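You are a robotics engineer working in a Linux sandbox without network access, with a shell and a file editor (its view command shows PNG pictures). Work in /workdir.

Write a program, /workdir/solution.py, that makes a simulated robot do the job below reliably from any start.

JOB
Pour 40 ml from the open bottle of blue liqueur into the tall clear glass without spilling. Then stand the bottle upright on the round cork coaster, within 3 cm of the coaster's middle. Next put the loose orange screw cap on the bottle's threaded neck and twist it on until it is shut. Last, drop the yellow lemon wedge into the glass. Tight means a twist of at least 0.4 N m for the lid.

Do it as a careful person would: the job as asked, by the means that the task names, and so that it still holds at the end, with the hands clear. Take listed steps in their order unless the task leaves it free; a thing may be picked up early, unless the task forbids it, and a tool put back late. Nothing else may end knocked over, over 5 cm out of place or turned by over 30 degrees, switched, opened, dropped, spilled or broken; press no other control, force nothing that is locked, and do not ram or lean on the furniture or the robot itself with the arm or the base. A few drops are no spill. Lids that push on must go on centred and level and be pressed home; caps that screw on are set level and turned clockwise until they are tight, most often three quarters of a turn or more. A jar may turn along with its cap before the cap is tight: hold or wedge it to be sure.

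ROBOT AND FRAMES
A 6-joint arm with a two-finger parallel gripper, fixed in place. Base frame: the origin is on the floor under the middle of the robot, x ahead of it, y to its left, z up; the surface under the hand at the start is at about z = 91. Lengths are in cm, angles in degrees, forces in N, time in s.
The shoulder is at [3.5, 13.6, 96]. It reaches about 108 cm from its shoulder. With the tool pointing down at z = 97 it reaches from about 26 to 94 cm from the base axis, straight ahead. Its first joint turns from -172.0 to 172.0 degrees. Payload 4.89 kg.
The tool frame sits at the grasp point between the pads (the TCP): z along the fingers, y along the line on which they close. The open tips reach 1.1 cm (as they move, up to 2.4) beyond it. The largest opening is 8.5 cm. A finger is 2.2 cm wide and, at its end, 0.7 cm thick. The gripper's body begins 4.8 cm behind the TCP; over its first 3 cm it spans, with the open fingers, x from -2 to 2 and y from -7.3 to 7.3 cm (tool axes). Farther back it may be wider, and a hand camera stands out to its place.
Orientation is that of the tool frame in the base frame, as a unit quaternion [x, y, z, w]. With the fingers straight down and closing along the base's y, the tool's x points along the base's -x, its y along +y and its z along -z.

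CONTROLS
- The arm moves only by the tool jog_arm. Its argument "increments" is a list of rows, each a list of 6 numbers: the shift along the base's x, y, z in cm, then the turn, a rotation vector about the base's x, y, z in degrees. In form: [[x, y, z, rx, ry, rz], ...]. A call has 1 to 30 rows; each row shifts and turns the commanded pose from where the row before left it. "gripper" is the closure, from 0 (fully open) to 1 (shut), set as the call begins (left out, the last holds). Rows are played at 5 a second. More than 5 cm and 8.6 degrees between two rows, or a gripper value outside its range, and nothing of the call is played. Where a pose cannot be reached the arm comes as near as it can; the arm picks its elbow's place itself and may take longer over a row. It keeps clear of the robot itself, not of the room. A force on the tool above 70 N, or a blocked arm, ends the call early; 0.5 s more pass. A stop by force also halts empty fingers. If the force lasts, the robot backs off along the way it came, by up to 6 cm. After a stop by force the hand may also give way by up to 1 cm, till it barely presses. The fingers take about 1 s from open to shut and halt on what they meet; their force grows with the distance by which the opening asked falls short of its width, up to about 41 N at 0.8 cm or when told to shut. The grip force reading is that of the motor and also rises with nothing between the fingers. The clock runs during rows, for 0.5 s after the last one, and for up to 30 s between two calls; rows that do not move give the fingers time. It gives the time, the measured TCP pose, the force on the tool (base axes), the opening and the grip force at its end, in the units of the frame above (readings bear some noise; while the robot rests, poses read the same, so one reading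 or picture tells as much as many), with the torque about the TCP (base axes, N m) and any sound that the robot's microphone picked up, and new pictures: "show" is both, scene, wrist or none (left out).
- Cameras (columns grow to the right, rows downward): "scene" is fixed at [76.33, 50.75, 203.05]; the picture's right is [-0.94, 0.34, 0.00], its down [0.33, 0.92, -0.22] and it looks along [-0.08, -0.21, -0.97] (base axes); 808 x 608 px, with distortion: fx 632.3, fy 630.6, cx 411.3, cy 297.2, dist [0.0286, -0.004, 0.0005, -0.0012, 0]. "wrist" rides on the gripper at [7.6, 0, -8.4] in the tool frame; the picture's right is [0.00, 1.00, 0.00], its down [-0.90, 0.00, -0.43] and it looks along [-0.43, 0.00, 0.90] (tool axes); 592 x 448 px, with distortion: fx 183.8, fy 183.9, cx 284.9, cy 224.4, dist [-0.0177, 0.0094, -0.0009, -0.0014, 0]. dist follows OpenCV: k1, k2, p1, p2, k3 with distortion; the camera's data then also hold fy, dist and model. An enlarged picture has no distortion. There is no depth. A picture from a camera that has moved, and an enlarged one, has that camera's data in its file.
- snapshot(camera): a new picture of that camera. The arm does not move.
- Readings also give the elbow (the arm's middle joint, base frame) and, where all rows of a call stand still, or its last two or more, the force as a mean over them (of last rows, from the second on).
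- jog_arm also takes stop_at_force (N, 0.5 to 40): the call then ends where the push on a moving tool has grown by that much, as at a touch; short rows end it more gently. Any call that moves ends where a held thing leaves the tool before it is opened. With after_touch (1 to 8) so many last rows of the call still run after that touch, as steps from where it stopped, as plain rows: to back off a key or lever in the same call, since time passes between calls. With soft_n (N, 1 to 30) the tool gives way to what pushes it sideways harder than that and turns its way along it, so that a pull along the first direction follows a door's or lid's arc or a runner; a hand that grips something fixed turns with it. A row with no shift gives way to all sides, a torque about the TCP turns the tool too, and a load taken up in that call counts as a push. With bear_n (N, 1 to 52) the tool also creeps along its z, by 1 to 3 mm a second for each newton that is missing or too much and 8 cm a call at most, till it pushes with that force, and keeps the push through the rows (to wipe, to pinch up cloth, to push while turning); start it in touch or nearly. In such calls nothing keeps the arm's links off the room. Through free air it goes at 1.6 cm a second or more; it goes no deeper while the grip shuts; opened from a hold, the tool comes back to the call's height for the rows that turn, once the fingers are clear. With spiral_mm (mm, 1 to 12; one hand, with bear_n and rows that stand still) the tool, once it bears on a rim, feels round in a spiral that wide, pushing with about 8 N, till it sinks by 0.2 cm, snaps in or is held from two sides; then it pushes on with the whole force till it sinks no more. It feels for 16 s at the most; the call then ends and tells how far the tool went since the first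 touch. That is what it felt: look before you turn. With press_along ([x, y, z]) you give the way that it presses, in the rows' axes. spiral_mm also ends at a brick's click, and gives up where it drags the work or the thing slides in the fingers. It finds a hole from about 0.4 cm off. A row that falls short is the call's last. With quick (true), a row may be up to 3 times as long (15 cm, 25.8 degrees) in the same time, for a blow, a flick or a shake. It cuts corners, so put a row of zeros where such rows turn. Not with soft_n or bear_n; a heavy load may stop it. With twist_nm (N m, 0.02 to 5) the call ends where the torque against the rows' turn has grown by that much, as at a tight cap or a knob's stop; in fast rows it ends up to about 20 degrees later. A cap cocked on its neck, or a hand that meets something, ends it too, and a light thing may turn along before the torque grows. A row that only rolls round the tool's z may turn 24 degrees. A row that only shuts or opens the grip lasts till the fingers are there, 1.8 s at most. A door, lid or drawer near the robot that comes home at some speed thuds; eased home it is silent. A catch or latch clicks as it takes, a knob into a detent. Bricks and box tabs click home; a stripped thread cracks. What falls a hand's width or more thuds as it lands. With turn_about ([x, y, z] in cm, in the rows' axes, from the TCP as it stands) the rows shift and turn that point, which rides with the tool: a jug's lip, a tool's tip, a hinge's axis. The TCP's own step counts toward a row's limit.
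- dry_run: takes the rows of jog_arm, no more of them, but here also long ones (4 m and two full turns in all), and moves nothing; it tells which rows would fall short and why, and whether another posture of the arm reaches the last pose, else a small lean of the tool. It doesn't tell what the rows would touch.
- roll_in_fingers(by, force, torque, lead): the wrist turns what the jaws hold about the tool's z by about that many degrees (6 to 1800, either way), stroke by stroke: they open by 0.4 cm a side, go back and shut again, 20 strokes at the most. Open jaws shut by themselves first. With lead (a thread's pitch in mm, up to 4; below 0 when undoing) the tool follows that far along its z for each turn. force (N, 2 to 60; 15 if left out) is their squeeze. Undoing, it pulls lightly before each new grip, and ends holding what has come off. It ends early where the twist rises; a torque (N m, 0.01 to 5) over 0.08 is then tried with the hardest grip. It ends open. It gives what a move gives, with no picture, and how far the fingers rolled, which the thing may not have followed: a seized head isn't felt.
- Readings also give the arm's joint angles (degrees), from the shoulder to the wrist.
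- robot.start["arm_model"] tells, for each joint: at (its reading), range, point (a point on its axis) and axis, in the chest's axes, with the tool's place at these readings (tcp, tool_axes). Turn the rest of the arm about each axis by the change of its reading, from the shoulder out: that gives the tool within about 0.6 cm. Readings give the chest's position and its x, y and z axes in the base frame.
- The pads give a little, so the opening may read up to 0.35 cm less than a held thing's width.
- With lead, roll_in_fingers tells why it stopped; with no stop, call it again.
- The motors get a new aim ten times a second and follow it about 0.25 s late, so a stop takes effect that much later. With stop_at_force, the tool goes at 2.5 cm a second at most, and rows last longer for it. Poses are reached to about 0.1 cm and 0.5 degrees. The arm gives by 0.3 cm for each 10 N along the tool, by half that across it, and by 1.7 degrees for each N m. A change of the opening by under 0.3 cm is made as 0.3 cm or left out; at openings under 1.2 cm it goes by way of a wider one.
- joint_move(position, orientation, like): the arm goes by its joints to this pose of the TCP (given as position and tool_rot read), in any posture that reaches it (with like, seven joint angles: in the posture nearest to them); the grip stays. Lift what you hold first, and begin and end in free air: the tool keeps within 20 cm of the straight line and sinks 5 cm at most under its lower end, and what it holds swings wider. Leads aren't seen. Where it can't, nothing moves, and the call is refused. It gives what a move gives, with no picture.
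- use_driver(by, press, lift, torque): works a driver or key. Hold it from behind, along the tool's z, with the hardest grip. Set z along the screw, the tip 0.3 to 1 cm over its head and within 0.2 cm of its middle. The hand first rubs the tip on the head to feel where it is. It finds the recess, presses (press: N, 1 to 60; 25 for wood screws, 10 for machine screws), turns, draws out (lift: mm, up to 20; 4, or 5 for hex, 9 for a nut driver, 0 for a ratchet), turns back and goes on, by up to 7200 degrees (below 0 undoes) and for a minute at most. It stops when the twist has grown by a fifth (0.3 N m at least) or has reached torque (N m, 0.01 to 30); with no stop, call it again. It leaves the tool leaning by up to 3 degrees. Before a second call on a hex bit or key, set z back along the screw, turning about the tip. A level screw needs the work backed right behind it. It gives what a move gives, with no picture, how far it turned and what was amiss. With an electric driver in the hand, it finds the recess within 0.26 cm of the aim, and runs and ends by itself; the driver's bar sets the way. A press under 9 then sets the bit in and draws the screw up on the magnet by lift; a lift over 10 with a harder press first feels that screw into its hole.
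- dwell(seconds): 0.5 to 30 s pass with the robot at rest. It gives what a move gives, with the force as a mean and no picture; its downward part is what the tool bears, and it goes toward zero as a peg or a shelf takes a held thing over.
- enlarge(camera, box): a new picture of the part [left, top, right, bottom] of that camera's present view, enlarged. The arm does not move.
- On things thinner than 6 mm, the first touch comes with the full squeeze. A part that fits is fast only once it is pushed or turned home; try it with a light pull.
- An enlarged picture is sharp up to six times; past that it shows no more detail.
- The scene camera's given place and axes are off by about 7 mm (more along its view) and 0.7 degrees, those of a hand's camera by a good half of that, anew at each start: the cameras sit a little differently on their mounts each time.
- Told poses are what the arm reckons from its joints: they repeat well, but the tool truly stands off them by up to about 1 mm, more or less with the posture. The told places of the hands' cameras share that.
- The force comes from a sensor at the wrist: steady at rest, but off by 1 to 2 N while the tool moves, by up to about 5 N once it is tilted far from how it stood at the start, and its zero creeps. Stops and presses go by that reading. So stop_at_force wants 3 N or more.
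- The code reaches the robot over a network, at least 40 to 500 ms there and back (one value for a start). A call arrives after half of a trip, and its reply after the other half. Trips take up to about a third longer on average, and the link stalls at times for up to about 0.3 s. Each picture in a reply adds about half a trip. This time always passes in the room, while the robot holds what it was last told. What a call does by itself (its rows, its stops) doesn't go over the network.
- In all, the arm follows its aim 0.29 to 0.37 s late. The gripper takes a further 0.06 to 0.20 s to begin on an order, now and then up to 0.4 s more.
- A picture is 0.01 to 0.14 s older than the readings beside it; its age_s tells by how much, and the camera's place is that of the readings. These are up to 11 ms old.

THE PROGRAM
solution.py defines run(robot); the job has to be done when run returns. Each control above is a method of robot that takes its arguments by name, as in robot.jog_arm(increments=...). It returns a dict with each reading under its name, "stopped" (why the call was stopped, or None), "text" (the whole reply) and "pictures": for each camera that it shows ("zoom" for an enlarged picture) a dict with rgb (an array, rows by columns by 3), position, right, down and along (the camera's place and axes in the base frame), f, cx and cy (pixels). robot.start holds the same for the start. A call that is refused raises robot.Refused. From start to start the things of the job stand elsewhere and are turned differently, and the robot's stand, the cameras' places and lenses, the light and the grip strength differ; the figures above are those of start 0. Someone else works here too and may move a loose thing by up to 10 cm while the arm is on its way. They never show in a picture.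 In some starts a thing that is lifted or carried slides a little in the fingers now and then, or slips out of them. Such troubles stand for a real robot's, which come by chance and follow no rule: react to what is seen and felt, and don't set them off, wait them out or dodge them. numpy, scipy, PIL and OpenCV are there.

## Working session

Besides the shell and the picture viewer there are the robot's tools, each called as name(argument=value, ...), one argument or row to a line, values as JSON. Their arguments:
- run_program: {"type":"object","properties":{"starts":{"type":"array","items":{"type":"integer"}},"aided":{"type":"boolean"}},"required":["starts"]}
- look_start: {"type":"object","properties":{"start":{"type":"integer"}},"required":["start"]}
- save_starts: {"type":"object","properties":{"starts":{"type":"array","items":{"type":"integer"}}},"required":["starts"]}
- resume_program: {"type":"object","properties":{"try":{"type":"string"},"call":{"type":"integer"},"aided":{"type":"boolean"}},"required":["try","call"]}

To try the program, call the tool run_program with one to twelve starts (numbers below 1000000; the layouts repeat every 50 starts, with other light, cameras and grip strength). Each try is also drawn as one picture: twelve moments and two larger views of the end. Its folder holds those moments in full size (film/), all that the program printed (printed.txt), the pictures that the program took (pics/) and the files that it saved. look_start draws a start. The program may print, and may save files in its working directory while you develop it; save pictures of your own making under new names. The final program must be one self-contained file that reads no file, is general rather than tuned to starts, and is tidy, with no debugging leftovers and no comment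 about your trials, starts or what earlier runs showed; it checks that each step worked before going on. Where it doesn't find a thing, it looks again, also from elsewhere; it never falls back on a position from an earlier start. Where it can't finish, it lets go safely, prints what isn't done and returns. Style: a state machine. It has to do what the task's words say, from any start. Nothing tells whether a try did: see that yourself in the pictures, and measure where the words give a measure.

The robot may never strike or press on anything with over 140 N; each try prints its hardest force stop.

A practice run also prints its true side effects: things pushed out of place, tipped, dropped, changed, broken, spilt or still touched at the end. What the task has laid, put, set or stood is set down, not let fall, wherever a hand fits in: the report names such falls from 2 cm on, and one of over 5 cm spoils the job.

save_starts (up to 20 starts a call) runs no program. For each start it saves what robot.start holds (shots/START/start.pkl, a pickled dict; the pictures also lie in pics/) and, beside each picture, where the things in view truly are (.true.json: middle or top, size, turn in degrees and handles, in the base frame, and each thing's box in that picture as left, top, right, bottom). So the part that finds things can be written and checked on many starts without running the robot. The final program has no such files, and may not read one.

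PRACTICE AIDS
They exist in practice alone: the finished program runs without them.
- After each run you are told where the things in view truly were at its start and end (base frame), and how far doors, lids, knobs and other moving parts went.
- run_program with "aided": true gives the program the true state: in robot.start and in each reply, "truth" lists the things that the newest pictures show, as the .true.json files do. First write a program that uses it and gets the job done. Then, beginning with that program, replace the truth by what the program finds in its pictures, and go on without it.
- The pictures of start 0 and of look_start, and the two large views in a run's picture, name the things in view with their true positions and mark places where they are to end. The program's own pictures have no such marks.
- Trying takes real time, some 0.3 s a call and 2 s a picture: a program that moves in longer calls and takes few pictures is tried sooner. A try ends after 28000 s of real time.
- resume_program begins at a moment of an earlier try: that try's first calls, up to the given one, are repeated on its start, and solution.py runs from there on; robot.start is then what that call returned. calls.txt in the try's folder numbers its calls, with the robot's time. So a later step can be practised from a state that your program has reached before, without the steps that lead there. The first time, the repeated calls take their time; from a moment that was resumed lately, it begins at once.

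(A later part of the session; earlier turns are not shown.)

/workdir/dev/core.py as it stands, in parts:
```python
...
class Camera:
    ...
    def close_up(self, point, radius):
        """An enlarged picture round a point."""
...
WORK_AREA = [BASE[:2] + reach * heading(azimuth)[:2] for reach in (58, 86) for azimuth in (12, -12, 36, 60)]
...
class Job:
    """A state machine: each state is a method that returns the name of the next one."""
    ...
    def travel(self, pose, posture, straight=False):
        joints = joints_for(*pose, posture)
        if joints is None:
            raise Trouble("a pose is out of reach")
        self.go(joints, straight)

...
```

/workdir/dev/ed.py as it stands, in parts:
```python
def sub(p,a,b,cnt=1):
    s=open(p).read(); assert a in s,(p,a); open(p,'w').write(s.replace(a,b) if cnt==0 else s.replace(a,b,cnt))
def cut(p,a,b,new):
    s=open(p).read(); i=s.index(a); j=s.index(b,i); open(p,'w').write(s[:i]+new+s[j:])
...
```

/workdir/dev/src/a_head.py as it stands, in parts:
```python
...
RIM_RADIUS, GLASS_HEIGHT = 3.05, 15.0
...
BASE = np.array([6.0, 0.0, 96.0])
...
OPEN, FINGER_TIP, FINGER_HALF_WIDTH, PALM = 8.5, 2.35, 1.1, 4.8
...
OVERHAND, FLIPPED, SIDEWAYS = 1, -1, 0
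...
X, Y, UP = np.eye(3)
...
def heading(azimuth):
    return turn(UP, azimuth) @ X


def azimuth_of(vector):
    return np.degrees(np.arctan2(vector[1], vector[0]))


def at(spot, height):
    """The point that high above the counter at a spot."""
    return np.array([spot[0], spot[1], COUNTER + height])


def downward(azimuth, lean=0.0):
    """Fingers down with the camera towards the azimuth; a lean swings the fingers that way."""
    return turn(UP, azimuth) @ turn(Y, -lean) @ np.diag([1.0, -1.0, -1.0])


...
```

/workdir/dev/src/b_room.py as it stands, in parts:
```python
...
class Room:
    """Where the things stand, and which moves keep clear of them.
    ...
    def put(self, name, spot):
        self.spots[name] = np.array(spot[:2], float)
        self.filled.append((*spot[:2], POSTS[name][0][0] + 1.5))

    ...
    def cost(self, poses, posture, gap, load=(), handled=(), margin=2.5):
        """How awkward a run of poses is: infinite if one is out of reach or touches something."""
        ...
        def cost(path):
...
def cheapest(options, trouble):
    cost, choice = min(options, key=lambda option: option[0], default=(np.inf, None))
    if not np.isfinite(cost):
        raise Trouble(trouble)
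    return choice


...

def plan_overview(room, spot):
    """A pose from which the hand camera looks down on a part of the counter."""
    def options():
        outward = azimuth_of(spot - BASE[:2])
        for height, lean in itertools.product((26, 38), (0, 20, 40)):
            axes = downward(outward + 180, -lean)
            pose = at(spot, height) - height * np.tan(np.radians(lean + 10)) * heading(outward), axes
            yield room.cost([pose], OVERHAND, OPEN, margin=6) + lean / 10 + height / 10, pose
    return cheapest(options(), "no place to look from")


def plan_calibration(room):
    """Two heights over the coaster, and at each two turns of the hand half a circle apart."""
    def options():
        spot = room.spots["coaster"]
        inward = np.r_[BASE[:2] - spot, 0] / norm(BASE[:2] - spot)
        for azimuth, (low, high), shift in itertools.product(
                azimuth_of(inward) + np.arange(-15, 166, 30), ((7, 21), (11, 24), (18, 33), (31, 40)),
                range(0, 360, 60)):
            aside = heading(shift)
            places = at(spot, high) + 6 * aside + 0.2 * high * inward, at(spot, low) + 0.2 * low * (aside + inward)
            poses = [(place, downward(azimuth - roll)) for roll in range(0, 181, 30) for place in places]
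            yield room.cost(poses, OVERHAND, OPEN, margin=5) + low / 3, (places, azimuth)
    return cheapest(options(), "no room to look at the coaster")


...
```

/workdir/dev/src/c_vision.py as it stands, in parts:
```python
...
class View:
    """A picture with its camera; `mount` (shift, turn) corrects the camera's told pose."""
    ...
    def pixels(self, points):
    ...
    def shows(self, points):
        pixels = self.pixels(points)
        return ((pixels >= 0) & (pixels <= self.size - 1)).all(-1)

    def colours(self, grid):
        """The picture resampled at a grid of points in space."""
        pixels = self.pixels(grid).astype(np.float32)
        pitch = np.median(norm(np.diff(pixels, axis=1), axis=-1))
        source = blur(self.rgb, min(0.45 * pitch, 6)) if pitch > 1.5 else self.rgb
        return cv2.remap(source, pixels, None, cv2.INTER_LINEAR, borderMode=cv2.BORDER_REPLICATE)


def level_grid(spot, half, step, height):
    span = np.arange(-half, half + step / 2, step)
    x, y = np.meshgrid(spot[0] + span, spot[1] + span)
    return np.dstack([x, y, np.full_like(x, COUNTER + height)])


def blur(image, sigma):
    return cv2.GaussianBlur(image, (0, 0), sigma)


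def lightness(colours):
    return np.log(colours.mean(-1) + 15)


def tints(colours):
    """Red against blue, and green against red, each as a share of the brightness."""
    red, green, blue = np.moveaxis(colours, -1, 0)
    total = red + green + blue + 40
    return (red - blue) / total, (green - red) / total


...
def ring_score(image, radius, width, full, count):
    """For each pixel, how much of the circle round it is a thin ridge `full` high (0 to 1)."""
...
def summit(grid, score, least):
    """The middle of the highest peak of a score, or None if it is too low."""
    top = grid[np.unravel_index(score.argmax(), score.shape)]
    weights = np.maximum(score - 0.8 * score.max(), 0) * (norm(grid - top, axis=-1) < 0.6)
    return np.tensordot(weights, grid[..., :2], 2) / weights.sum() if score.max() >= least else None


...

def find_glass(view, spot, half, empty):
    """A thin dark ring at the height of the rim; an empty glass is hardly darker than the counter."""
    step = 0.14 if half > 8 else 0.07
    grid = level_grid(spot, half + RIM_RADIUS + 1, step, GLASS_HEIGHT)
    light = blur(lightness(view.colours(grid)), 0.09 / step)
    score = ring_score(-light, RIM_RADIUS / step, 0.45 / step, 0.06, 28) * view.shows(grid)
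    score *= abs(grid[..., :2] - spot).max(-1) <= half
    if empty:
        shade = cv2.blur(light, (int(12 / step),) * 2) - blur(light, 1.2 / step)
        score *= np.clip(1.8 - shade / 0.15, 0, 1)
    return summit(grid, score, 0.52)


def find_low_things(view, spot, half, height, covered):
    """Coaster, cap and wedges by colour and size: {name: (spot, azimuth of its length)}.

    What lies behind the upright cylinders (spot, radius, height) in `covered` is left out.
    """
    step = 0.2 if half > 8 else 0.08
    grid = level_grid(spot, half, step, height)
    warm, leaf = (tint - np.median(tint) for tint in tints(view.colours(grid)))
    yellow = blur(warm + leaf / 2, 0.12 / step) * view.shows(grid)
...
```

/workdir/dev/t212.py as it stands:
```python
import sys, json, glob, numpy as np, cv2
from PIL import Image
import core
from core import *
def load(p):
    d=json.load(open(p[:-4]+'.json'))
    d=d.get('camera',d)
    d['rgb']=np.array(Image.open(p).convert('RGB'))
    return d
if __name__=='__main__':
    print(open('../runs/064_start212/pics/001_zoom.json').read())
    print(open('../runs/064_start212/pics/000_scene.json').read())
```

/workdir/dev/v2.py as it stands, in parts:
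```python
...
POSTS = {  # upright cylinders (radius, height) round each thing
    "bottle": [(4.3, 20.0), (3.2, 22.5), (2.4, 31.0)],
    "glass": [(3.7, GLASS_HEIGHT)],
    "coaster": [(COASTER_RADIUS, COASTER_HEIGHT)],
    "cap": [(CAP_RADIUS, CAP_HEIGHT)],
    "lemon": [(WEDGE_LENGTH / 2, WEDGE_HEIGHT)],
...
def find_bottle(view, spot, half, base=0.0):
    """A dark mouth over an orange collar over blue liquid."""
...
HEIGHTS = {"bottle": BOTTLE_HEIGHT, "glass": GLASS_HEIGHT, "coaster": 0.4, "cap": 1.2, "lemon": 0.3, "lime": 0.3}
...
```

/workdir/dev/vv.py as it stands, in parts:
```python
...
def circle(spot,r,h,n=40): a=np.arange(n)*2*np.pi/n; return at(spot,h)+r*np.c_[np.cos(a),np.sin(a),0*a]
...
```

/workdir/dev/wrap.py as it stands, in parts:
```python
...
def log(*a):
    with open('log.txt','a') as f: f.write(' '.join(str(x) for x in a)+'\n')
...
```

save_starts(
  starts=[212,162,112,62],
)

```text
shots/212: start.pkl, pics/000_scene.true.json, pics/000_wrist.true.json
shots/162: start.pkl, pics/000_scene.true.json, pics/000_wrist.true.json
shots/112: start.pkl, pics/000_scene.true.json, pics/000_wrist.true.json
shots/62: start.pkl, pics/000_scene.true.json, pics/000_wrist.true.json
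```

```bash
cd /workdir/dev; cat > gl.py <<'EOF'
import sys, pickle, glob, json, os
from t212 import *
from scipy.ndimage import maximum_filter
def truth(s):
    t={}
    for cam in ('wrist','scene'):
        for th in json.load(open(f'../shots/{s}/pics/000_{cam}.true.json'))['things']: t[th['name']]=np.array(th['centre'])
    return t
out=[]
for s in sorted(map(int,os.listdir('../shots'))):
    view=View(pickle.load(open(f'../shots/{s}/start.pkl','rb'))['pictures']['scene'],np.zeros(6))
    spot,half,step=np.mean(WORK_AREA,0),58,0.14
    grid = level_grid(spot, half + RIM_RADIUS + 1, step, GLASS_HEIGHT)
    col=view.colours(grid)
    light = blur(lightness(col), 0.09 / step)
    score = ring_score(-light, RIM_RADIUS / step, 0.45 / step, 0.06, 28) * view.shows(grid)
    score *= abs(grid[..., :2] - spot).max(-1) <= half
    around=cv2.blur(light, (int(12 / step),) * 2)
    shade = around - blur(light, 1.2 / step)
    g=truth(s).get('tall glass')
    pk=np.argwhere((score==maximum_filter(score,25))&(score>0.42))
    for i,j in pk:
        true=g is not None and norm(grid[i,j,:2]-g[:2])<2.5
        patch=col[max(i-45,0):i+46,max(j-45,0):j+46]
        if patch.shape[:2]==(91,91):
            out.append((s,true,grid[i,j,:2],score[i,j],shade[i,j],around[i,j],np.median(light),patch))
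    if g is None: print('no truth',s)
pickle.dump(out,open('gl.pkl','wb'))
EOF
time OMP_NUM_THREADS=1 python gl.py; cat > gl2.py <<'EOF'
import pickle,numpy as np,cv2
out=pickle.load(open('gl.pkl','rb'))
T=[o for o in out if o[1]]; F=sorted([o for o in out if not o[1]],key=lambda o:-o[3])
print(len(T),len(F))
print('true scores',np.sort([o[3] for o in T]).round(2)[:20]); print('true shade',np.sort([o[4] for o in T]).round(2)[-20:])
sel=sorted(T,key=lambda o:o[3])[:10]+sorted(T,key=lambda o:-o[4])[:10]+F[:60]
ims=[]
for o in sel:
    im=cv2.resize(o[7].clip(0,255).astype(np.uint8),(160,160))[...,::-1].copy()
    cv2.putText(im,'%d %.2f %.2f'%(o[0],o[3],o[4]),(2,14),0,0.5,(0,255,0) if o[1] else (0,0,255),1)
    cv2.putText(im,'%.0f %.0f'%tuple(o[2]),(2,154),0,0.5,(0,255,255),1)
    ims.append(im)
cv2.imwrite('m.jpg',np.vstack([np.hstack(ims[k:k+10]) for k in range(0,80,10)]))
EOF
python gl2.py
```

```text
101 179
true scores [0.64 0.68 0.7  0.72 0.72 0.73 0.73 0.78 0.82 0.85 0.85 0.87 0.87 0.88
 0.88 0.89 0.89 0.89 0.91 0.91]
true shade [-0.   -0.   -0.   -0.   -0.    0.    0.01  0.01  0.02  0.02  0.02  0.03
  0.03  0.03  0.04  0.05  0.05  0.05  0.06  0.23]
real	0m39.202s
user	0m47.206s
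sys	0m4.629s
```

View /workdir/dev/m.jpg

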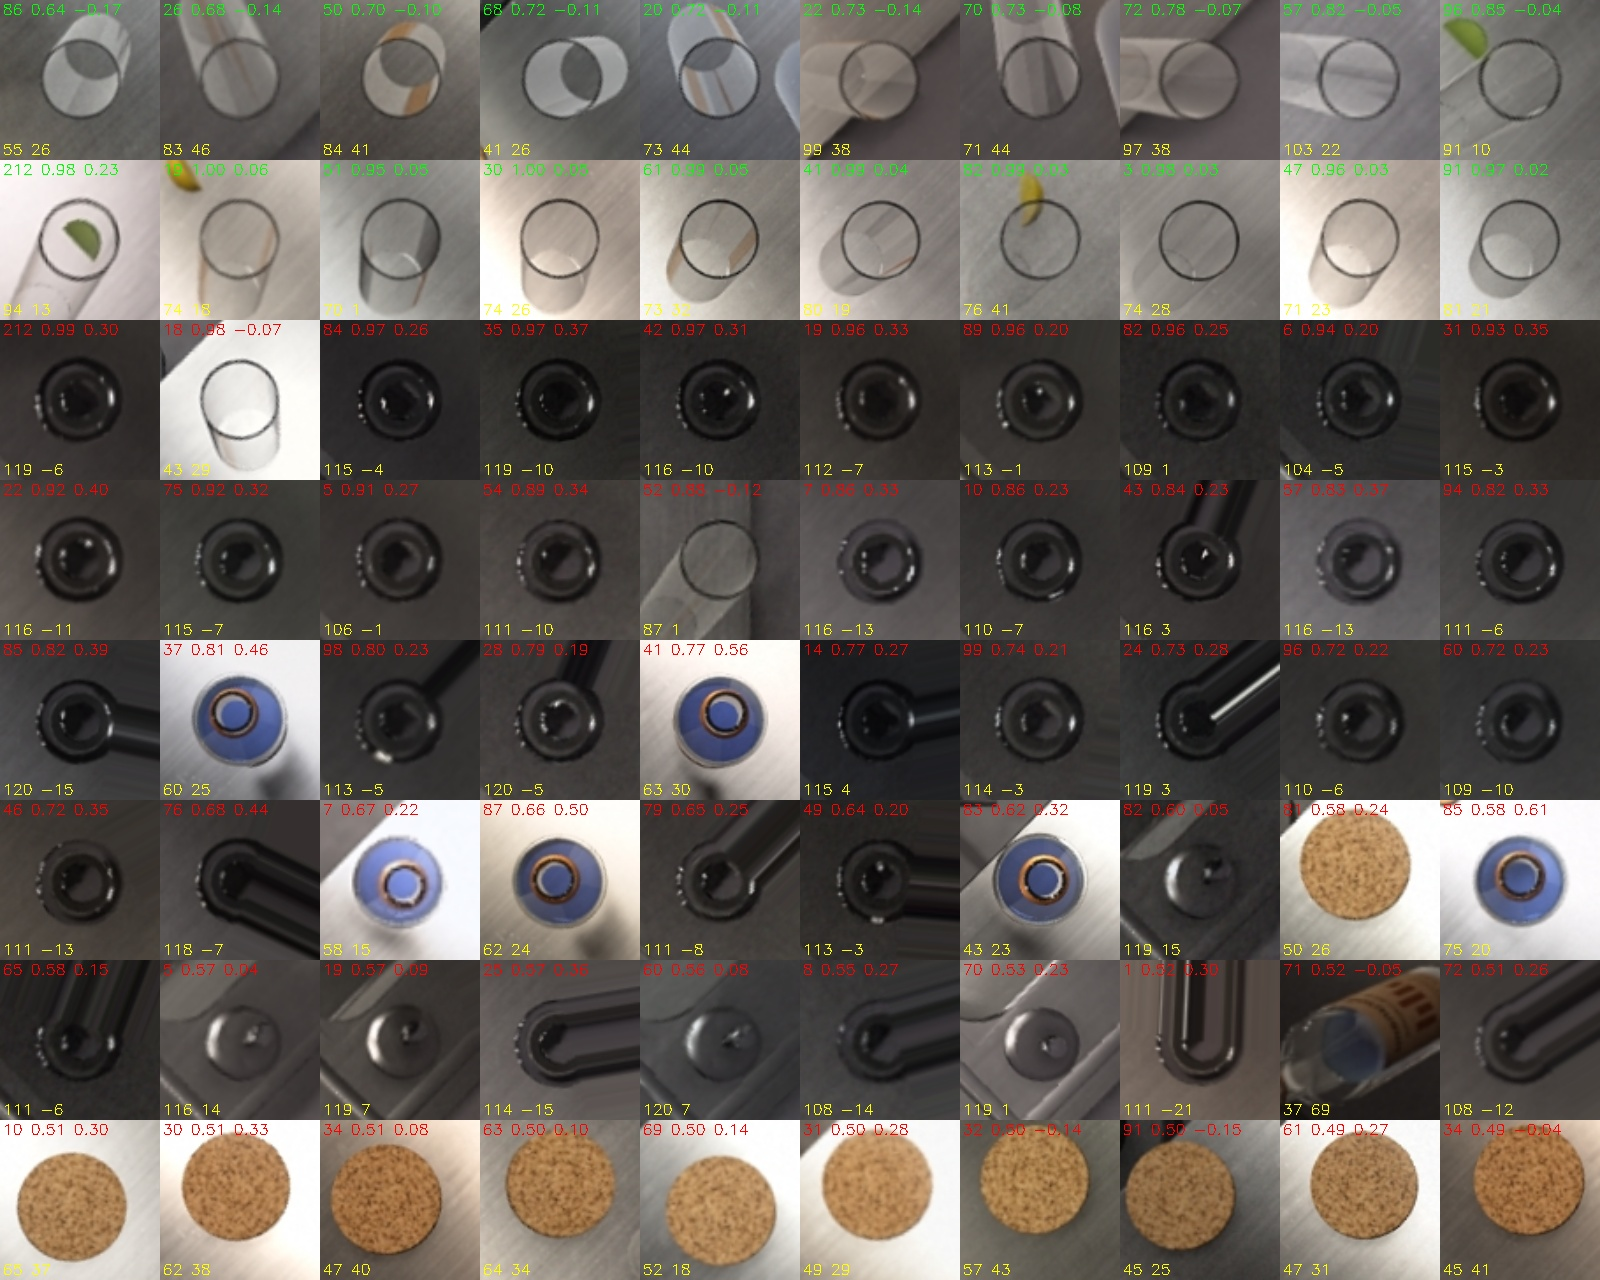

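```bash
cd /workdir/dev; cat ed.py | head -30; cat wrapper.py; cat wrap.py; cat build.sh
```

```text
def sub(p,a,b,cnt=1):
    s=open(p).read(); assert a in s,(p,a); open(p,'w').write(s.replace(a,b) if cnt==0 else s.replace(a,b,cnt))
def cut(p,a,b,new):
    s=open(p).read(); i=s.index(a); j=s.index(b,i); open(p,'w').write(s[:i]+new+s[j:])
A,B,C,D,J=['/workdir/dev/src/%s.py'%n for n in ('a_head','b_room','c_vision','d_robot','e_job')]
import sys; sys.path.insert(0,'/workdir/dev')
import wrap
def run(robot): wrap.run(robot)
"""dev harness: logs every call with the truth, checkpoints the job's state"""
import sys,os,pickle,json,time,traceback,importlib.util
import numpy as np
np.set_printoptions(precision=2,suppress=True,linewidth=220)
SH={'blue curacao bottle':'bottle','tall glass':'glass','coaster':'coaster','lemon wedge':'lemon','lid':'cap','lime wedge':'lime'}
def log(*a):
    with open('log.txt','a') as f: f.write(' '.join(str(x) for x in a)+'\n')
class Proxy:
    def __init__(s,robot,n=0):
        s._r=robot; s.start=robot.start; s.Refused=robot.Refused; s.n=n; s.T={}; s.shown={}; s.pics=0; s.see(robot.start)
    def see(s,r):
        out=''
        for t in r.get('truth') or []:
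            if t['name'] not in SH: continue
            k=SH[t['name']]; s.T[k]=t; v=np.r_[t['centre'],t['yaw'],t['tilt']]; o=s.shown.get(k)
            if o is None or abs(v-o)[:3].max()>0.25 or abs(v-o)[3:].max()>2:
                s.shown[k]=v; out+=' |%s %s y%g t%g'%(k,','.join('%.1f'%x for x in v[:3]),v[3],v[4])
        return out
    def slide(s,r):
        job=s.__dict__.get('job'); T={SH[t['name']]:t for t in r.get('truth') or [] if t['name'] in SH}
        if not job: return
        last=s.__dict__.setdefault('last',{}); h=job.holding
        for k,t in T.items():
            c=np.array(t['centre'])
            if k!=h and k in last and not(k=='cap' and c[2]>110) and np.linalg.norm(c-last[k])>1.0 and k!=s.__dict__.get('was'): log('   > MOVED',k,last[k],c,'tilt',t['tilt'],'hand',r.get('position'))
            last[k]=c
            if k==s.__dict__.get('was') and k!=h: s.was=None
        if h: s.was=h
        if h in T and 'tool_rot' in r:
            from scipy.spatial.transform import Rotation
            v=(np.array(T[h]['centre'])-r['position'])@Rotation.from_quat(r['tool_rot']).as_matrix(); o=s.__dict__.get('rel')
            if o is None or np.linalg.norm(v-o)>0.3: log('   > HELD' if o is None else '   > SLID',h,v,'tilt',T[h]['tilt'],'call',s.n); s.rel=v
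        elif not h: s.rel=None
    def __getattr__(s,name):
        if name.startswith('_'): raise AttributeError(name)
        f=getattr(s._r,name)
        def call(**k):
            try: r=f(**k)
            except Exception as e: log('  REFUSED',name,str(e)[:200]); raise
            s.n+=1; o={a:(round(b,2) if isinstance(b,float) else b) for a,b in k.items() if a not in('increments','position','orientation','like','box')}
            line='  #%d %s%s%s'%(s.n,name[:5],len(k['increments']) if 'increments' in k else '',' '+str(o).replace("'",'').replace(' ','') if o else '')
            if 'position' in r and name!='snapshot': line+=(' t%.1f p%s F%s T%s g%s'%(r['time'],r['position'],r.get('mean force',r['ft_force']),r['wrist_torque'],r['finger_gap'])).replace(', ',',')
            if r.get('stopped'): line+=' STOP '+r['stopped'][:50]
            std=('time','position','tool_rot','ft_force','wrist_torque','finger_gap','grasp_force','joint angles','elbow','chest','mean force','joints allow')
            ex=[l[:160] for l in r['text'].split('\n') if l and l!=r.get('stopped') and not l.startswith(std)] if not r.get('pictures') else []
            for c,p in (r.get('pictures') or {}).items():
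                import cv2
                os.makedirs('v',exist_ok=True); d={a:b for a,b in p.items() if a!='rgb'}; d['png']=cv2.imencode('.png',p['rgb'])[1].tobytes(); d['truth']=dict(s.T,**{SH[t['name']]:t for t in r.get('truth') or [] if t['name'] in SH}); d['state']=getattr(s,'state',None)
                job=getattr(s,'job',None)
                if job: d['mount']=(job.hand if k.get('camera')=='wrist' else job.scene).mount.copy(); d['tool']=(job.arm.place,job.arm.axes); d['spots']=dict(job.room.spots)
                pickle.dump(d,open('v/%03d.pkl'%s.n,'wb'))
            log(line,*ex,s.see(r)); s.slide(r)
            return r
        return call
def run(robot,resume=None,stop=None,hook=None):
    spec=importlib.util.spec_from_file_location('core','/workdir/dev/core.py'); core=importlib.util.module_from_spec(spec); sys.modules['core']=core; spec.loader.exec_module(core)
    P=Proxy(robot); core.dbg=lambda *a: log('   >',*a); core.TRUE=P.T
    if resume:
        class U(pickle.Unpickler):
            def persistent_load(s,i): return P
        P.n,name,job=U(open('/workdir/runs/%s/ck_%s.pkl'%resume,'rb')).load(); job.arm.robot=P
    else: job,name=core.Job(P),'survey'
    P.job=job
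    if hook: hook(core,job,P)
    step=core.Job.step
    def stepped(self,name):
        class K(pickle.Pickler):
            def persistent_id(s,o): return 1 if o is P else None
        K(open('ck_%d.pkl'%P.n,'wb')).dump((P.n,name,self)); log('STATE',name,'call',P.n); P.state=name
        if name==stop or P.n>330: return None
        return step(self,name)
    core.Job.step=stepped
    try: job.run(name)
    except Exception: log(traceback.format_exc()); print('CRASH',traceback.format_exc()[-200:])
cd /workdir/dev/src && cat [a-z]_*.py > ../core.py
```

```bash
cd /workdir/dev; python - <<'EOF'
from ed import *
cut(C,'def find_glass(','def find_low_things(','''def find_glass(view, spot, half, empty):
    """A thin dark ring at the height of the rim.

    An empty glass is hardly darker than the counter, but for fruit or cork that is seen through it.
    """
    step = 0.14 if half > 8 else 0.07
    grid = level_grid(spot, half + RIM_RADIUS + 1, step, GLASS_HEIGHT)
    colours = view.colours(grid)
    light = blur(lightness(colours), 0.09 / step)
    score = ring_score(-light, RIM_RADIUS / step, 0.45 / step, 0.06, 28) * view.shows(grid)
    score *= abs(grid[..., :2] - spot).max(-1) <= half
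    if empty:
        warm, leaf = (tint - np.median(tint) for tint in tints(colours))
        plain = cv2.dilate(warm + leaf / 2, np.ones((3, 3))) < 0.04
        shade = blur((cv2.blur(light, (int(12 / step),) * 2) - light) * plain, 1.2 / step)
        score *= np.clip(1.8 - shade / 0.15, 0, 1)
    return summit(grid, score, 0.62 if half > 15 else 0.52)


''')
EOF
sh build.sh
cat > /workdir/solution.py <<'EOF'
import sys; sys.path.insert(0,'/workdir/dev')
import wrap
def hook(core,job,P):
    def survey(self):
        core.Job.survey0(self)
        for spot in core.WORK_AREA:
            self.scene.close_up(core.at(spot,15),22)
        for spot in core.WORK_AREA:
            try:
                self.travel(core.plan_overview(self.room, spot), core.OVERHAND)
            except core.Trouble as t:
                wrap.log('no',spot,t); continue
            self.hand.close_up(core.at(spot,15),22)
            wrap.log('SPOT',P.n,spot)
        return None
    core.Job.survey0=core.Job.survey; core.Job.survey=survey
def run(robot): wrap.run(robot,hook=hook)
EOF
```

```text
(no output)
```

run_program(
  starts=[212,3,18,27,41,35,81,19],
  aided=true,
)

```text
start 212: the program ran to its end; ended at 31 s after 24 calls; force stops 0; side effects: none; picture: runs/066_start212/film.png
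truly, at the start (base frame, cm): blue curacao bottle middle [77.8, 60.6, 105.9], turned 157.0 degrees; tall glass middle [93.7, 13.7, 98.5], turned 163.0 degrees; coaster middle [53.2, 15.4, 91.3], turned 70.0 degrees; lemon wedge middle [88.4, 26.4, 91.9], turned -153.0 degrees
truly, at the end (base frame, cm): blue curacao bottle middle [77.8, 60.6, 105.9], turned 157.0 degrees; tall glass middle [93.7, 13.7, 98.5], turned 163.0 degrees; coaster middle [53.2, 15.4, 91.3], turned 70.0 degrees; lemon wedge middle [88.4, 26.4, 91.9], turned -153.0 degrees
truly, parts that move: top bar sink unit drawer slides from 0 (shut) to 475 (open) mm: 0 at the start, 0 to 0 on the way, 0 at the end
Not done: pour the measure; stand the bottle on the coaster; put the cap on; twist the cap tight; drop the lemon wedge into the glass

start 3: the program ran to its end; ended at 32 s after 24 calls; force stops 0; side effects: none; picture: runs/066_start3/film.png
truly, at the start (base frame, cm): blue curacao bottle middle [51.4, 47.9, 105.9], turned 116.0 degrees; tall glass middle [74.0, 28.1, 98.5], turned 41.0 degrees; coaster middle [59.0, 27.4, 91.3], turned 139.0 degrees; lemon wedge middle [75.2, 6.8, 91.9], turned 52.0 degrees
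truly, at the end (base frame, cm): blue curacao bottle middle [51.4, 47.9, 105.9], turned 116.0 degrees; tall glass middle [74.0, 28.1, 98.5], turned 41.0 degrees; coaster middle [59.0, 27.4, 91.3], turned 139.0 degrees; lemon wedge middle [75.2, 6.8, 91.9], turned 52.0 degrees
truly, parts that move: top bar sink unit drawer slides from 0 (shut) to 475 (open) mm: 0 at the start, 0 to 0 on the way, 0 at the end
Not done: pour the measure; stand the bottle on the coaster; put the cap on; twist the cap tight; drop the lemon wedge into the glass

start 18: the program ran to its end; ended at 36 s after 24 calls; force stops 0; side effects: none; picture: runs/066_start18/film.png
truly, at the start (base frame, cm): blue curacao bottle middle [48.9, 57.0, 105.9], turned 72.0 degrees; tall glass middle [40.4, 26.9, 98.5], turned -180.0 degrees; coaster middle [25.7, 36.5, 91.3], turned 34.0 degrees; lemon wedge middle [73.9, -12.9, 91.9], turned -115.0 degrees; lid middle [57.3, 14.9, 92.2], turned -135.0 degrees
truly, at the end (base frame, cm): blue curacao bottle middle [48.9, 57.0, 105.9], turned 72.0 degrees; tall glass middle [40.4, 26.9, 98.5], turned -180.0 degrees; coaster middle [25.7, 36.5, 91.3], turned 34.0 degrees; lemon wedge middle [73.9, -12.9, 91.9], turned -115.0 degrees
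truly, parts that move: top bar sink unit drawer slides from 0 (shut) to 475 (open) mm: 0 at the start, 0 to 0 on the way, 0 at the end
Not done: pour the measure; stand the bottle on the coaster; put the cap on; twist the cap tight; drop the lemon wedge into the glass

start 27: the program ran to its end; ended at 30 s after 24 calls; force stops 0; side effects: none; picture: runs/066_start27/film.png
truly, at the start (base frame, cm): blue curacao bottle middle [72.9, 35.2, 105.9], turned -135.0 degrees; tall glass middle [100.1, 13.9, 98.5], turned 32.0 degrees; coaster middle [59.6, 40.5, 91.3], turned -41.0 degrees; lemon wedge middle [79.2, 2.4, 91.9], turned 136.0 degrees
truly, at the end (base frame, cm): blue curacao bottle middle [72.9, 35.2, 105.9], turned -135.0 degrees; tall glass middle [100.1, 13.9, 98.5], turned 32.0 degrees; coaster middle [59.6, 40.5, 91.3], turned -41.0 degrees; lemon wedge middle [79.2, 2.4, 91.9], turned 136.0 degrees
truly, parts that move: top bar sink unit drawer slides from 0 (shut) to 475 (open) mm: 0 at the start, 0 to 0 on the way, 0 at the end
Not done: pour the measure; stand the bottle on the coaster; put the cap on; twist the cap tight; drop the lemon wedge into the glass

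start 41: the program ran to its end; ended at 41 s after 24 calls; force stops 0; side effects: none; picture: runs/066_start41/film.png
truly, at the start (base frame, cm): blue curacao bottle middle [63.6, 30.7, 105.9], turned -119.0 degrees; tall glass middle [80.3, 19.4, 98.5], turned -150.0 degrees; coaster middle [38.6, 21.1, 91.3], turned 58.0 degrees; lemon wedge middle [90.5, 4.1, 91.9], turned -16.0 degrees
truly, at the end (base frame, cm): blue curacao bottle middle [63.6, 30.7, 105.9], turned -119.0 degrees; tall glass middle [80.3, 19.4, 98.5], turned -150.0 degrees; coaster middle [38.6, 21.1, 91.3], turned 58.0 degrees; lemon wedge middle [90.5, 4.1, 91.9], turned -16.0 degrees
truly, parts that move: top bar sink unit drawer slides from 0 (shut) to 475 (open) mm: 0 at the start, 0 to 0 on the way, 0 at the end
Not done: pour the measure; stand the bottle on the coaster; put the cap on; twist the cap tight; drop the lemon wedge into the glass

start 35: the program ran to its end; ended at 39 s after 24 calls; force stops 0; side effects: none; picture: runs/066_start35/film.png
truly, at the start (base frame, cm): blue curacao bottle middle [74.8, 20.2, 105.9], turned -60.0 degrees; tall glass middle [93.2, 32.5, 98.5], turned -24.0 degrees; coaster middle [60.7, 33.9, 91.3], turned 122.0 degrees; lemon wedge middle [69.2, -0.5, 91.9], turned 161.0 degrees
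truly, at the end (base frame, cm): blue curacao bottle middle [74.8, 20.2, 105.9], turned -60.0 degrees; tall glass middle [93.2, 32.5, 98.5], turned -24.0 degrees; coaster middle [60.7, 33.9, 91.3], turned 122.0 degrees; lemon wedge middle [69.2, -0.5, 91.9], turned 161.0 degrees
truly, parts that move: top bar sink unit drawer slides from 0 (shut) to 475 (open) mm: 0 at the start, 0 to 0 on the way, 0 at the end
Not done: pour the measure; stand the bottle on the coaster; put the cap on; twist the cap tight; drop the lemon wedge into the glass

start 81: the program ran to its end; ended at 35 s after 24 calls; force stops 0; side effects: none; picture: runs/066_start81/film.png
truly, at the start (base frame, cm): blue curacao bottle middle [65.5, 51.0, 105.9], turned 86.0 degrees; tall glass middle [93.3, 26.2, 98.5], turned -81.0 degrees; coaster middle [47.4, 22.7, 91.3], turned -162.0 degrees; lemon wedge middle [105.7, 19.2, 91.9], turned 59.0 degrees
truly, at the end (base frame, cm): blue curacao bottle middle [65.5, 51.0, 105.9], turned 86.0 degrees; tall glass middle [93.3, 26.2, 98.5], turned -81.0 degrees; coaster middle [47.4, 22.7, 91.3], turned -162.0 degrees; lemon wedge middle [105.7, 19.2, 91.9], turned 59.0 degrees
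truly, parts that move: top bar sink unit drawer slides from 0 (shut) to 475 (open) mm: 0 at the start, 0 to 0 on the way, 0 at the end
Not done: pour the measure; stand the bottle on the coaster; put the cap on; twist the cap tight; drop the lemon wedge into the glass

start 19: the program ran to its end; ended at 36 s after 24 calls; force stops 0; side effects: none; picture: runs/066_start19/film.png
truly, at the start (base frame, cm): blue curacao bottle middle [67.1, 57.6, 105.9], turned 163.0 degrees; tall glass middle [75.4, 17.5, 98.5], turned -153.0 degrees; coaster middle [49.5, 19.0, 91.3], turned -179.0 degrees; lemon wedge middle [70.9, 6.2, 91.9], turned 60.0 degrees
truly, at the end (base frame, cm): blue curacao bottle middle [67.1, 57.6, 105.9], turned 163.0 degrees; tall glass middle [75.4, 17.5, 98.5], turned -153.0 degrees; coaster middle [49.5, 19.0, 91.3], turned -179.0 degrees; lemon wedge middle [70.9, 6.2, 91.9], turned 60.0 degrees
truly, parts that move: top bar sink unit drawer slides from 0 (shut) to 475 (open) mm: 0 at the start, 0 to 0 on the way, 0 at the end
Not done: pour the measure; stand the bottle on the coaster; put the cap on; twist the cap tight; drop the lemon wedge into the glass
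```

```bash
cd /workdir/dev; cp v2.py ../solution.py; cat > se.py <<'EOF'
import sys,glob,pickle,re
from t212 import *
best=[0]
s0=core.summit
def summit(grid,score,least):
    best[0]=score.max(); best[1:]=[grid[np.unravel_index(score.argmax(),score.shape)][:2]]
    return s0(grid,score,least)
core.summit=summit
def loadv(f):
    d=pickle.load(open(f,'rb')); d['rgb']=cv2.imdecode(np.frombuffer(d['png'],np.uint8),1); return d
if __name__=='__main__':
  for r in sorted(glob.glob('../runs/066_*')):
    fs=sorted(glob.glob(r+'/v/*.pkl'))[-16:]
    D=[loadv(f) for f in fs]; T=D[-1]['truth']; spots=D[-1]['spots']
    true={k:(np.array(T[k]['centre'][:2]) if k in T else spots.get(k)) for k in ('glass','bottle','coaster','cap','lemon')}
    print(r[-8:])
    for name in true:
        line=[]
        for k,d in enumerate(D):
            v=View(d,np.zeros(6)); spot=WORK_AREA[k%8]; inside=abs(true[name]-spot).max()<17
            if name=='glass': f=core.find_glass(v,spot,17,True)
            elif name=='bottle': f=core.find_bottle(v,spot,17)
            else: f=find_low_things(v,spot,17+POSTS[name][0][0]+1,HEIGHTS[name],[(spots['bottle'],4,31)]).get(name,(None,0))[0]; best[0]=0
            ok=f is not None and norm(f-true[name])<3.5
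            tag=('+' if ok else 'FALSE' if f is not None else '-' if inside else '.')
            line.append(tag+('%02d'%(best[0]*99) if name in('glass','bottle') else '')+(' |' if k==7 else ''))
        print('  ',name,' '.join(line))
EOF
python se.py
```

```text
_start18
   glass .19 .25 +95 .43 .21 .38 .20 .20 | .34 .35 +94 .36 .32 .35 .28 .59
   bottle .14 .09 .13 +68 .11 .09 .03 +68 | .18 .14 .19 -21 .16 .12 .17 .22
   coaster . . . + . . . . | . . . + . . . .
   cap + . + . . . . . | + . . . . . . .
   lemon . + . . . + . . | . + . . . + . .
_start19
   glass +98 .17 .46 .18 +98 .35 .27 .23 | FALSE66 .32 .22 .33 -58 .30 .26 .33
   bottle .26 .05 .22 .07 .17 .06 +69 .20 | .26 .17 .23 .24 .08 .07 -21 .11
   coaster + . + . . . . . | + . + . . . . .
   cap + . . . . . . . | + . . . . . . .
   lemon + . . . + . . . | + + . . + . . .
start212
   glass .42 .18 .42 .19 +97 .35 .32 .18 | .48 .54 .24 .25 +62 .31 .40 .24
   bottle .29 .05 .29 .08 .15 .05 +74 .08 | .24 .20 .19 .11 .12 .12 -18 .07
   coaster + . + . . . . . | + . + . . . . .
   cap + . . . . . . . | + . . . . . . .
   lemon . . . . + . . . | . . . . + . . .
_start27
   glass .26 .18 .48 .24 +99 .41 .49 .11 | FALSE68 .30 .41 .58 -44 .30 .44 .20
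   bottle .16 .05 .26 .08 .17 .12 +79 .04 | .22 .17 .30 .23 .10 .11 -49 .07
   coaster . . + . . . + . | . . + . . . - .
   cap + . + . . . . . | + . . . + . . .
   lemon + + . . + . . . | + - . . + + . .
6_start3
   glass +97 .11 .39 .30 +97 .38 .22 .15 | FALSE63 .31 .23 .30 +90 .31 .24 .23
   bottle .18 .07 +76 +61 .12 .04 .15 .02 | .30 .15 -30 -22 .13 .19 .10 .10
   coaster + . + . . . . . | + . + . . . . .
   cap + . + . . . . . | + . . . . . . .
   lemon + + . . + . . . | + + . . + . . .
_start35
   glass .28 .20 .48 .25 +95 .37 .47 .00 | FALSE81 .31 .33 FALSE69 +69 .39 .30 .29
   bottle +83 .06 .22 .06 +73 .08 .24 .00 | -29 .23 .30 .18 +75 .15 .17 .18
   coaster . . + . . . + . | + . + . . . + .
   cap + . . . . . . . | + . . . . . . .
   lemon + + . . . . . . | + + . . . . . .
_start41
   glass +91 .14 .43 .19 +98 .45 .26 .00 | .53 .29 .39 .31 +92 .29 .22 .23
   bottle .30 .03 +80 .08 .22 .07 .05 .00 | .25 .17 -27 .20 .13 .11 .09 .09
   coaster . . + . . . . . | . . + . . . . .
   cap + + . . . . . . | + . . . . . . .
   lemon . . . . + . . . | . . . . + . . .
_start81
   glass .54 .19 .57 .25 +96 .40 .25 .23 | .53 .31 .26 .31 +63 .32 .54 .20
   bottle .24 .09 +64 .08 .19 .08 +75 .08 | .28 .11 -21 .18 .10 .08 +78 .09
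   coaster + . + . . . . . | + . + . . . . .
   cap + . . . . . . . | + . . . . . . .
   lemon . . . . + . . . | . . . . + . . .
```

```bash
cd /workdir/dev; cat > se2.py <<'EOF'
from se import *
ims=[]
for r,k in (('19',8),('27',8),('3',8),('35',8),('35',11),('19',12),('27',12),('3',12),('212',12)):
    fs=sorted(glob.glob(f'../runs/066_start{r}/v/*.pkl'))[-16:]
    d=loadv(fs[k]); v=View(d,np.zeros(6)); core.find_glass(v,WORK_AREA[k%8],17,True)
    im=d['rgb'][...,::-1].copy()
    ring=np.array([at(best[1],15)+3.05*heading(a) for a in range(0,360,20)])
    for p in v.pixels(ring): cv2.circle(im,tuple(p.round().astype(int)),2,(0,0,255),-1)
    print(r,k,best,d['truth']['glass']['centre'])
    ims.append(cv2.resize(im,(592,448)))
cv2.imwrite('m.jpg',np.vstack([np.hstack(ims[k:k+3]) for k in (0,3,6)]))
EOF
python se2.py
```

```text
19 8 [np.float32(0.66796285), array([49.94256084, 14.94887807])] [75.4, 17.5, 98.5]
27 8 [np.float32(0.6902008), array([55.54256084, 26.84887807])] [100.1, 13.9, 98.5]
3 8 [np.float32(0.63707966), array([55.54256084, 19.42887807])] [74.0, 28.1, 98.5]
35 8 [np.float32(0.8237621), array([56.24256084, 22.92887807])] [93.2, 32.5, 98.5]
35 11 [np.float32(0.6972184), array([46.99      , 36.03947342])] [93.2, 32.5, 98.5]
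19 12 [np.float32(0.5874661), array([75.51069366, 17.55040541])] [75.4, 17.5, 98.5]
27 12 [np.float32(0.44490042), array([98.19069366, 13.77040541])] [100.1, 13.9, 98.5]
3 12 [np.float32(0.91891015), array([74.39069366, 27.63040541])] [74.0, 28.1, 98.5]
212 12 [np.float32(0.63006353), array([94.13069366, 13.63040541])] [93.7, 13.7, 98.5]
```

View /workdir/dev/m.jpg

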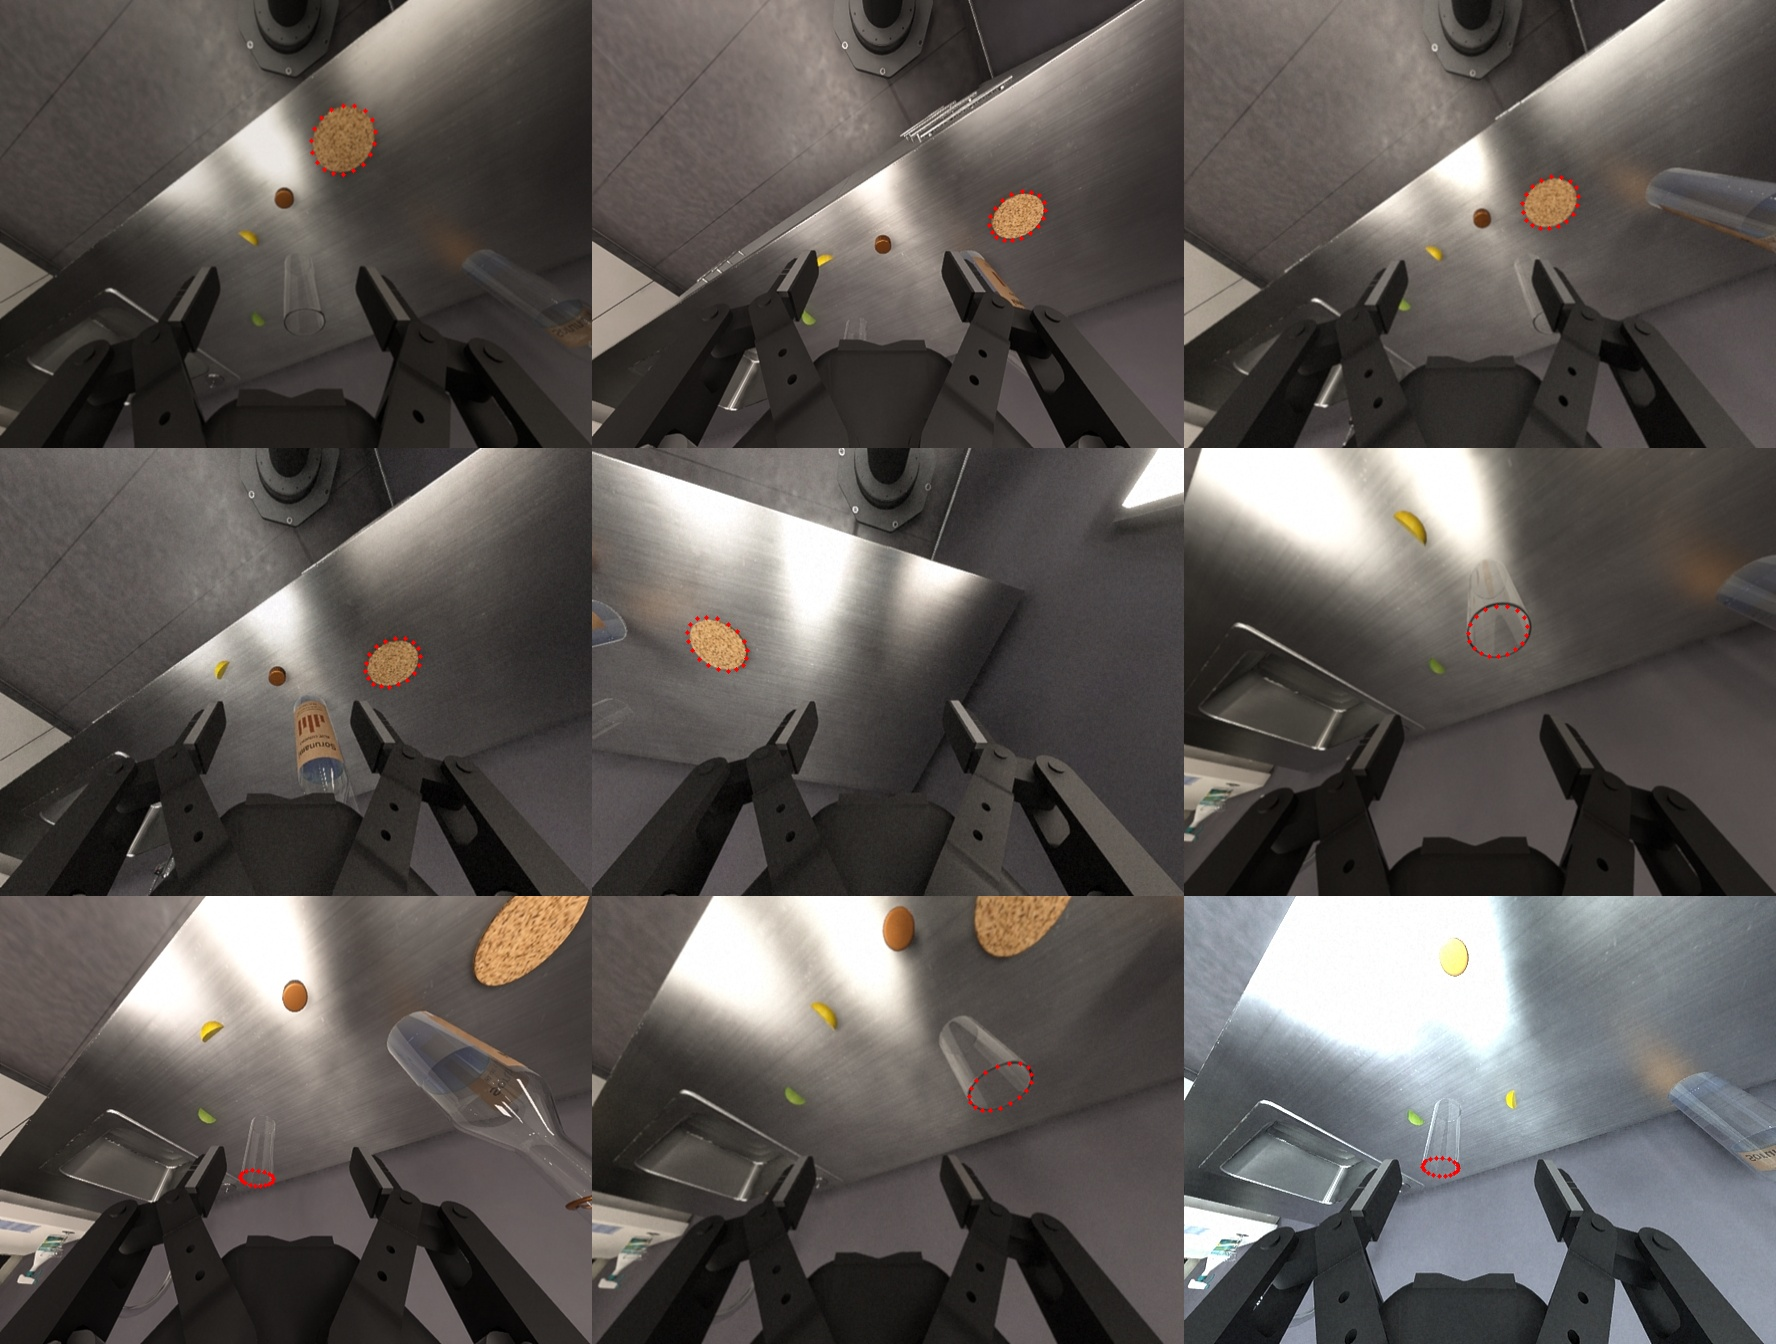

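```bash
cd /workdir/dev; python - <<'EOF'
from ed import *
cut(C,'def find_glass(','def find_low_things(','''def find_glass(view, spot, half, empty):
    """A thin dark ring at the height of the rim, and not one that is filled with cork.

    An empty glass is hardly darker than the counter, but for the fruit that may be seen through it.
    """
    step = 0.14 if half > 8 else 0.07
    grid = level_grid(spot, half + RIM_RADIUS + 1, step, GLASS_HEIGHT)
    colours = view.colours(grid)
    light = blur(lightness(colours), 0.09 / step)
    score = ring_score(-light, RIM_RADIUS / step, 0.45 / step, 0.06, 28) * view.shows(grid)
    score *= abs(grid[..., :2] - spot).max(-1) <= half
    if half > 8:
        warm, leaf = (tint - np.median(tint) for tint in tints(colours))
        plain = np.float32(cv2.dilate(warm + leaf / 2, np.ones((3, 3))) < 0.04)
        shade = blur((cv2.blur(light, (int(12 / step),) * 2) - light) * plain, 1.2 / step)
        score *= (blur(plain, 1.2 / step) > 0.15) * np.clip(1.8 - empty * shade / 0.15, 0, 1)
    return summit(grid, score, 0.6 if half > 15 else 0.52)


''')
cut(B,'def plan_overview(','def plan_calibration(','''def plan_overview(room, point):
    """A pose from which the hand camera looks down on a point and the counter round it."""
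    def options():
        outward = azimuth_of(point - BASE)
        for rise, lean in itertools.product((18, 26, 38), (0, 20, 40, 60)):
            place = point + rise * (UP - np.tan(np.radians(lean / 1.5 + 10)) * heading(outward))
            pose = place, downward(outward + 180, -lean)
            yield room.cost([pose], OVERHAND, OPEN, margin=6) + lean / 10 + abs(rise - 26) / 5, pose
    return cheapest(options(), "no place to look from")


''')
sub(J,'plan_overview(self.room, spot)','plan_overview(self.room, point)')
EOF
sh build.sh; python se.py | grep -E "start|glass"; grep -n "plan_overview" *.py | grep -v "^v[12]\|^core"
cat > po.py <<'EOF'
from se import *
np.set_printoptions(precision=1,suppress=True)
for h in (0.4,15,29.8):
    room=Room(np.array([70,50,200.])); room.put('bottle',(70,50)); room.put('glass',(90,10)); room.put('coaster',(50,20)); room.put('lemon',(80,-5))
    for s in WORK_AREA:
        try:
            p,a=plan_overview(room,at(s,h)); cam=p+a@(7.6,0,-8.4); along=a@(-.43,0,.9); d=at(s,h)-cam
            print(h,s,p,'lean',np.degrees(np.arccos(-a[2,2])).round(),'off axis',np.degrees(np.arccos(along@d/norm(d))).round(),'tool ray',(d@a/norm(d)).round(2),'view',np.degrees(np.arccos(-d[2]/norm(d))).round())
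        except Trouble as t: print(h,s,t)
EOF
python po.py
```

```text
_start18
   glass .19 .25 +95 .34 .21 .38 .20 .20 | .34 .35 +94 .36 .32 .35 .28 FALSE59
_start19
   glass +98 .17 .24 .18 +98 .35 .27 .23 | +61 .32 .22 .33 -58 .30 .26 .33
start212
   glass .22 .18 .22 .19 +97 .35 .32 .18 | .37 .38 .24 .25 +62 .31 .40 .24
_start27
   glass .26 .18 .32 .24 +99 .41 .27 .11 | .44 .30 .27 .26 -44 .30 .44 .20
6_start3
   glass +97 .11 .25 .30 +97 .38 .22 .15 | -27 .31 .23 .30 +90 .31 .24 .23
_start35
   glass .28 .20 .32 .25 +95 .37 .25 .00 | .41 .31 .33 .35 +69 .39 .30 .29
_start41
   glass +91 .14 .35 .19 +98 .45 .26 .00 | .53 .29 .27 .31 +92 .29 .22 .23
_start81
   glass .30 .19 .29 .25 +96 .40 .25 .23 | .26 .31 .26 .31 +63 .32 .54 .20
0.4 [62.7 12.1] [ 58.2  11.1 117.4] lean 0.0 off axis 7.0 tool ray [-0.3 -0.   0.9] view 20.0
0.4 [ 62.7 -12.1] [ 51.8  -9.7 117.4] lean 20.0 off axis 12.0 tool ray [-0.2  0.   1. ] view 34.0
0.4 [52.9 34.1] [ 49.2  31.4 117.4] lean 0.0 off axis 7.0 tool ray [-0.3  0.   0.9] view 20.0
0.4 [35.  50.2] [ 32.7  46.3 117.4] lean 0.0 off axis 7.0 tool ray [-0.3 -0.   0.9] view 20.0
0.4 [90.1 17.9] [ 79.2  15.5 117.4] lean 20.0 off axis 12.0 tool ray [-0.2 -0.   1. ] view 34.0
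0.4 [ 90.1 -17.9] [ 59.8 -11.4 117.4] lean 60.0 off axis 25.0 tool ray [-0. -0.  1.] view 61.0
0.4 [75.6 50.5] [ 59.9  39.2 117.4] lean 40.0 off axis 18.0 tool ray [-0.1  0.   1. ] view 48.0
0.4 [49.  74.5] [ 38.3  55.9 109.4] lean 60.0 off axis 22.0 tool ray [-0.1  0.   1. ] view 64.0
15 [62.7 12.1] [ 58.2  11.1 132. ] lean 0.0 off axis 7.0 tool ray [-0.3 -0.   0.9] view 20.0
15 [ 62.7 -12.1] [ 51.8  -9.7 132. ] lean 20.0 off axis 12.0 tool ray [-0.2  0.   1. ] view 34.0
15 [52.9 34.1] [ 49.2  31.4 132. ] lean 0.0 off axis 7.0 tool ray [-0.3  0.   0.9] view 20.0
15 [35.  50.2] [ 32.7  46.3 132. ] lean 0.0 off axis 7.0 tool ray [-0.3 -0.   0.9] view 20.0
15 [90.1 17.9] [ 79.2  15.5 132. ] lean 20.0 off axis 12.0 tool ray [-0.2 -0.   1. ] view 34.0
15 [ 90.1 -17.9] [ 59.8 -11.4 132. ] lean 60.0 off axis 25.0 tool ray [-0. -0.  1.] view 61.0
15 [75.6 50.5] [ 66.5  44.  132. ] lean 20.0 off axis 12.0 tool ray [-0.2  0.   1. ] view 34.0
15 [49.  74.5] [ 34.9  50.  144. ] lean 40.0 off axis 21.0 tool ray [-0.1 -0.   1. ] view 45.0
29.8 [62.7 12.1] [ 59.6  11.4 138.8] lean 0.0 off axis 5.0 tool ray [-0.4 -0.   0.9] view 22.0
29.8 [ 62.7 -12.1] [ 51.8  -9.7 146.8] lean 20.0 off axis 12.0 tool ray [-0.2  0.   1. ] view 34.0
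29.8 [52.9 34.1] [ 50.4  32.2 138.8] lean 0.0 off axis 5.0 tool ray [-0.4  0.   0.9] view 22.0
29.8 [35.  50.2] [ 33.4  47.5 138.8] lean 0.0 off axis 5.0 tool ray [-0.4 -0.   0.9] view 22.0
29.8 [90.1 17.9] [ 71.2  13.9 146.8] lean 40.0 off axis 18.0 tool ray [-0.1 -0.   1. ] view 48.0
29.8 [ 90.1 -17.9] [ 59.8 -11.4 146.8] lean 60.0 off axis 25.0 tool ray [-0. -0.  1.] view 61.0
29.8 [75.6 50.5] [ 59.9  39.2 146.8] lean 40.0 off axis 18.0 tool ray [-0.1  0.   1. ] view 48.0
29.8 [49.  74.5] [ 38.3  55.9 138.8] lean 60.0 off axis 22.0 tool ray [-0.1  0.   1. ] view 64.0
```

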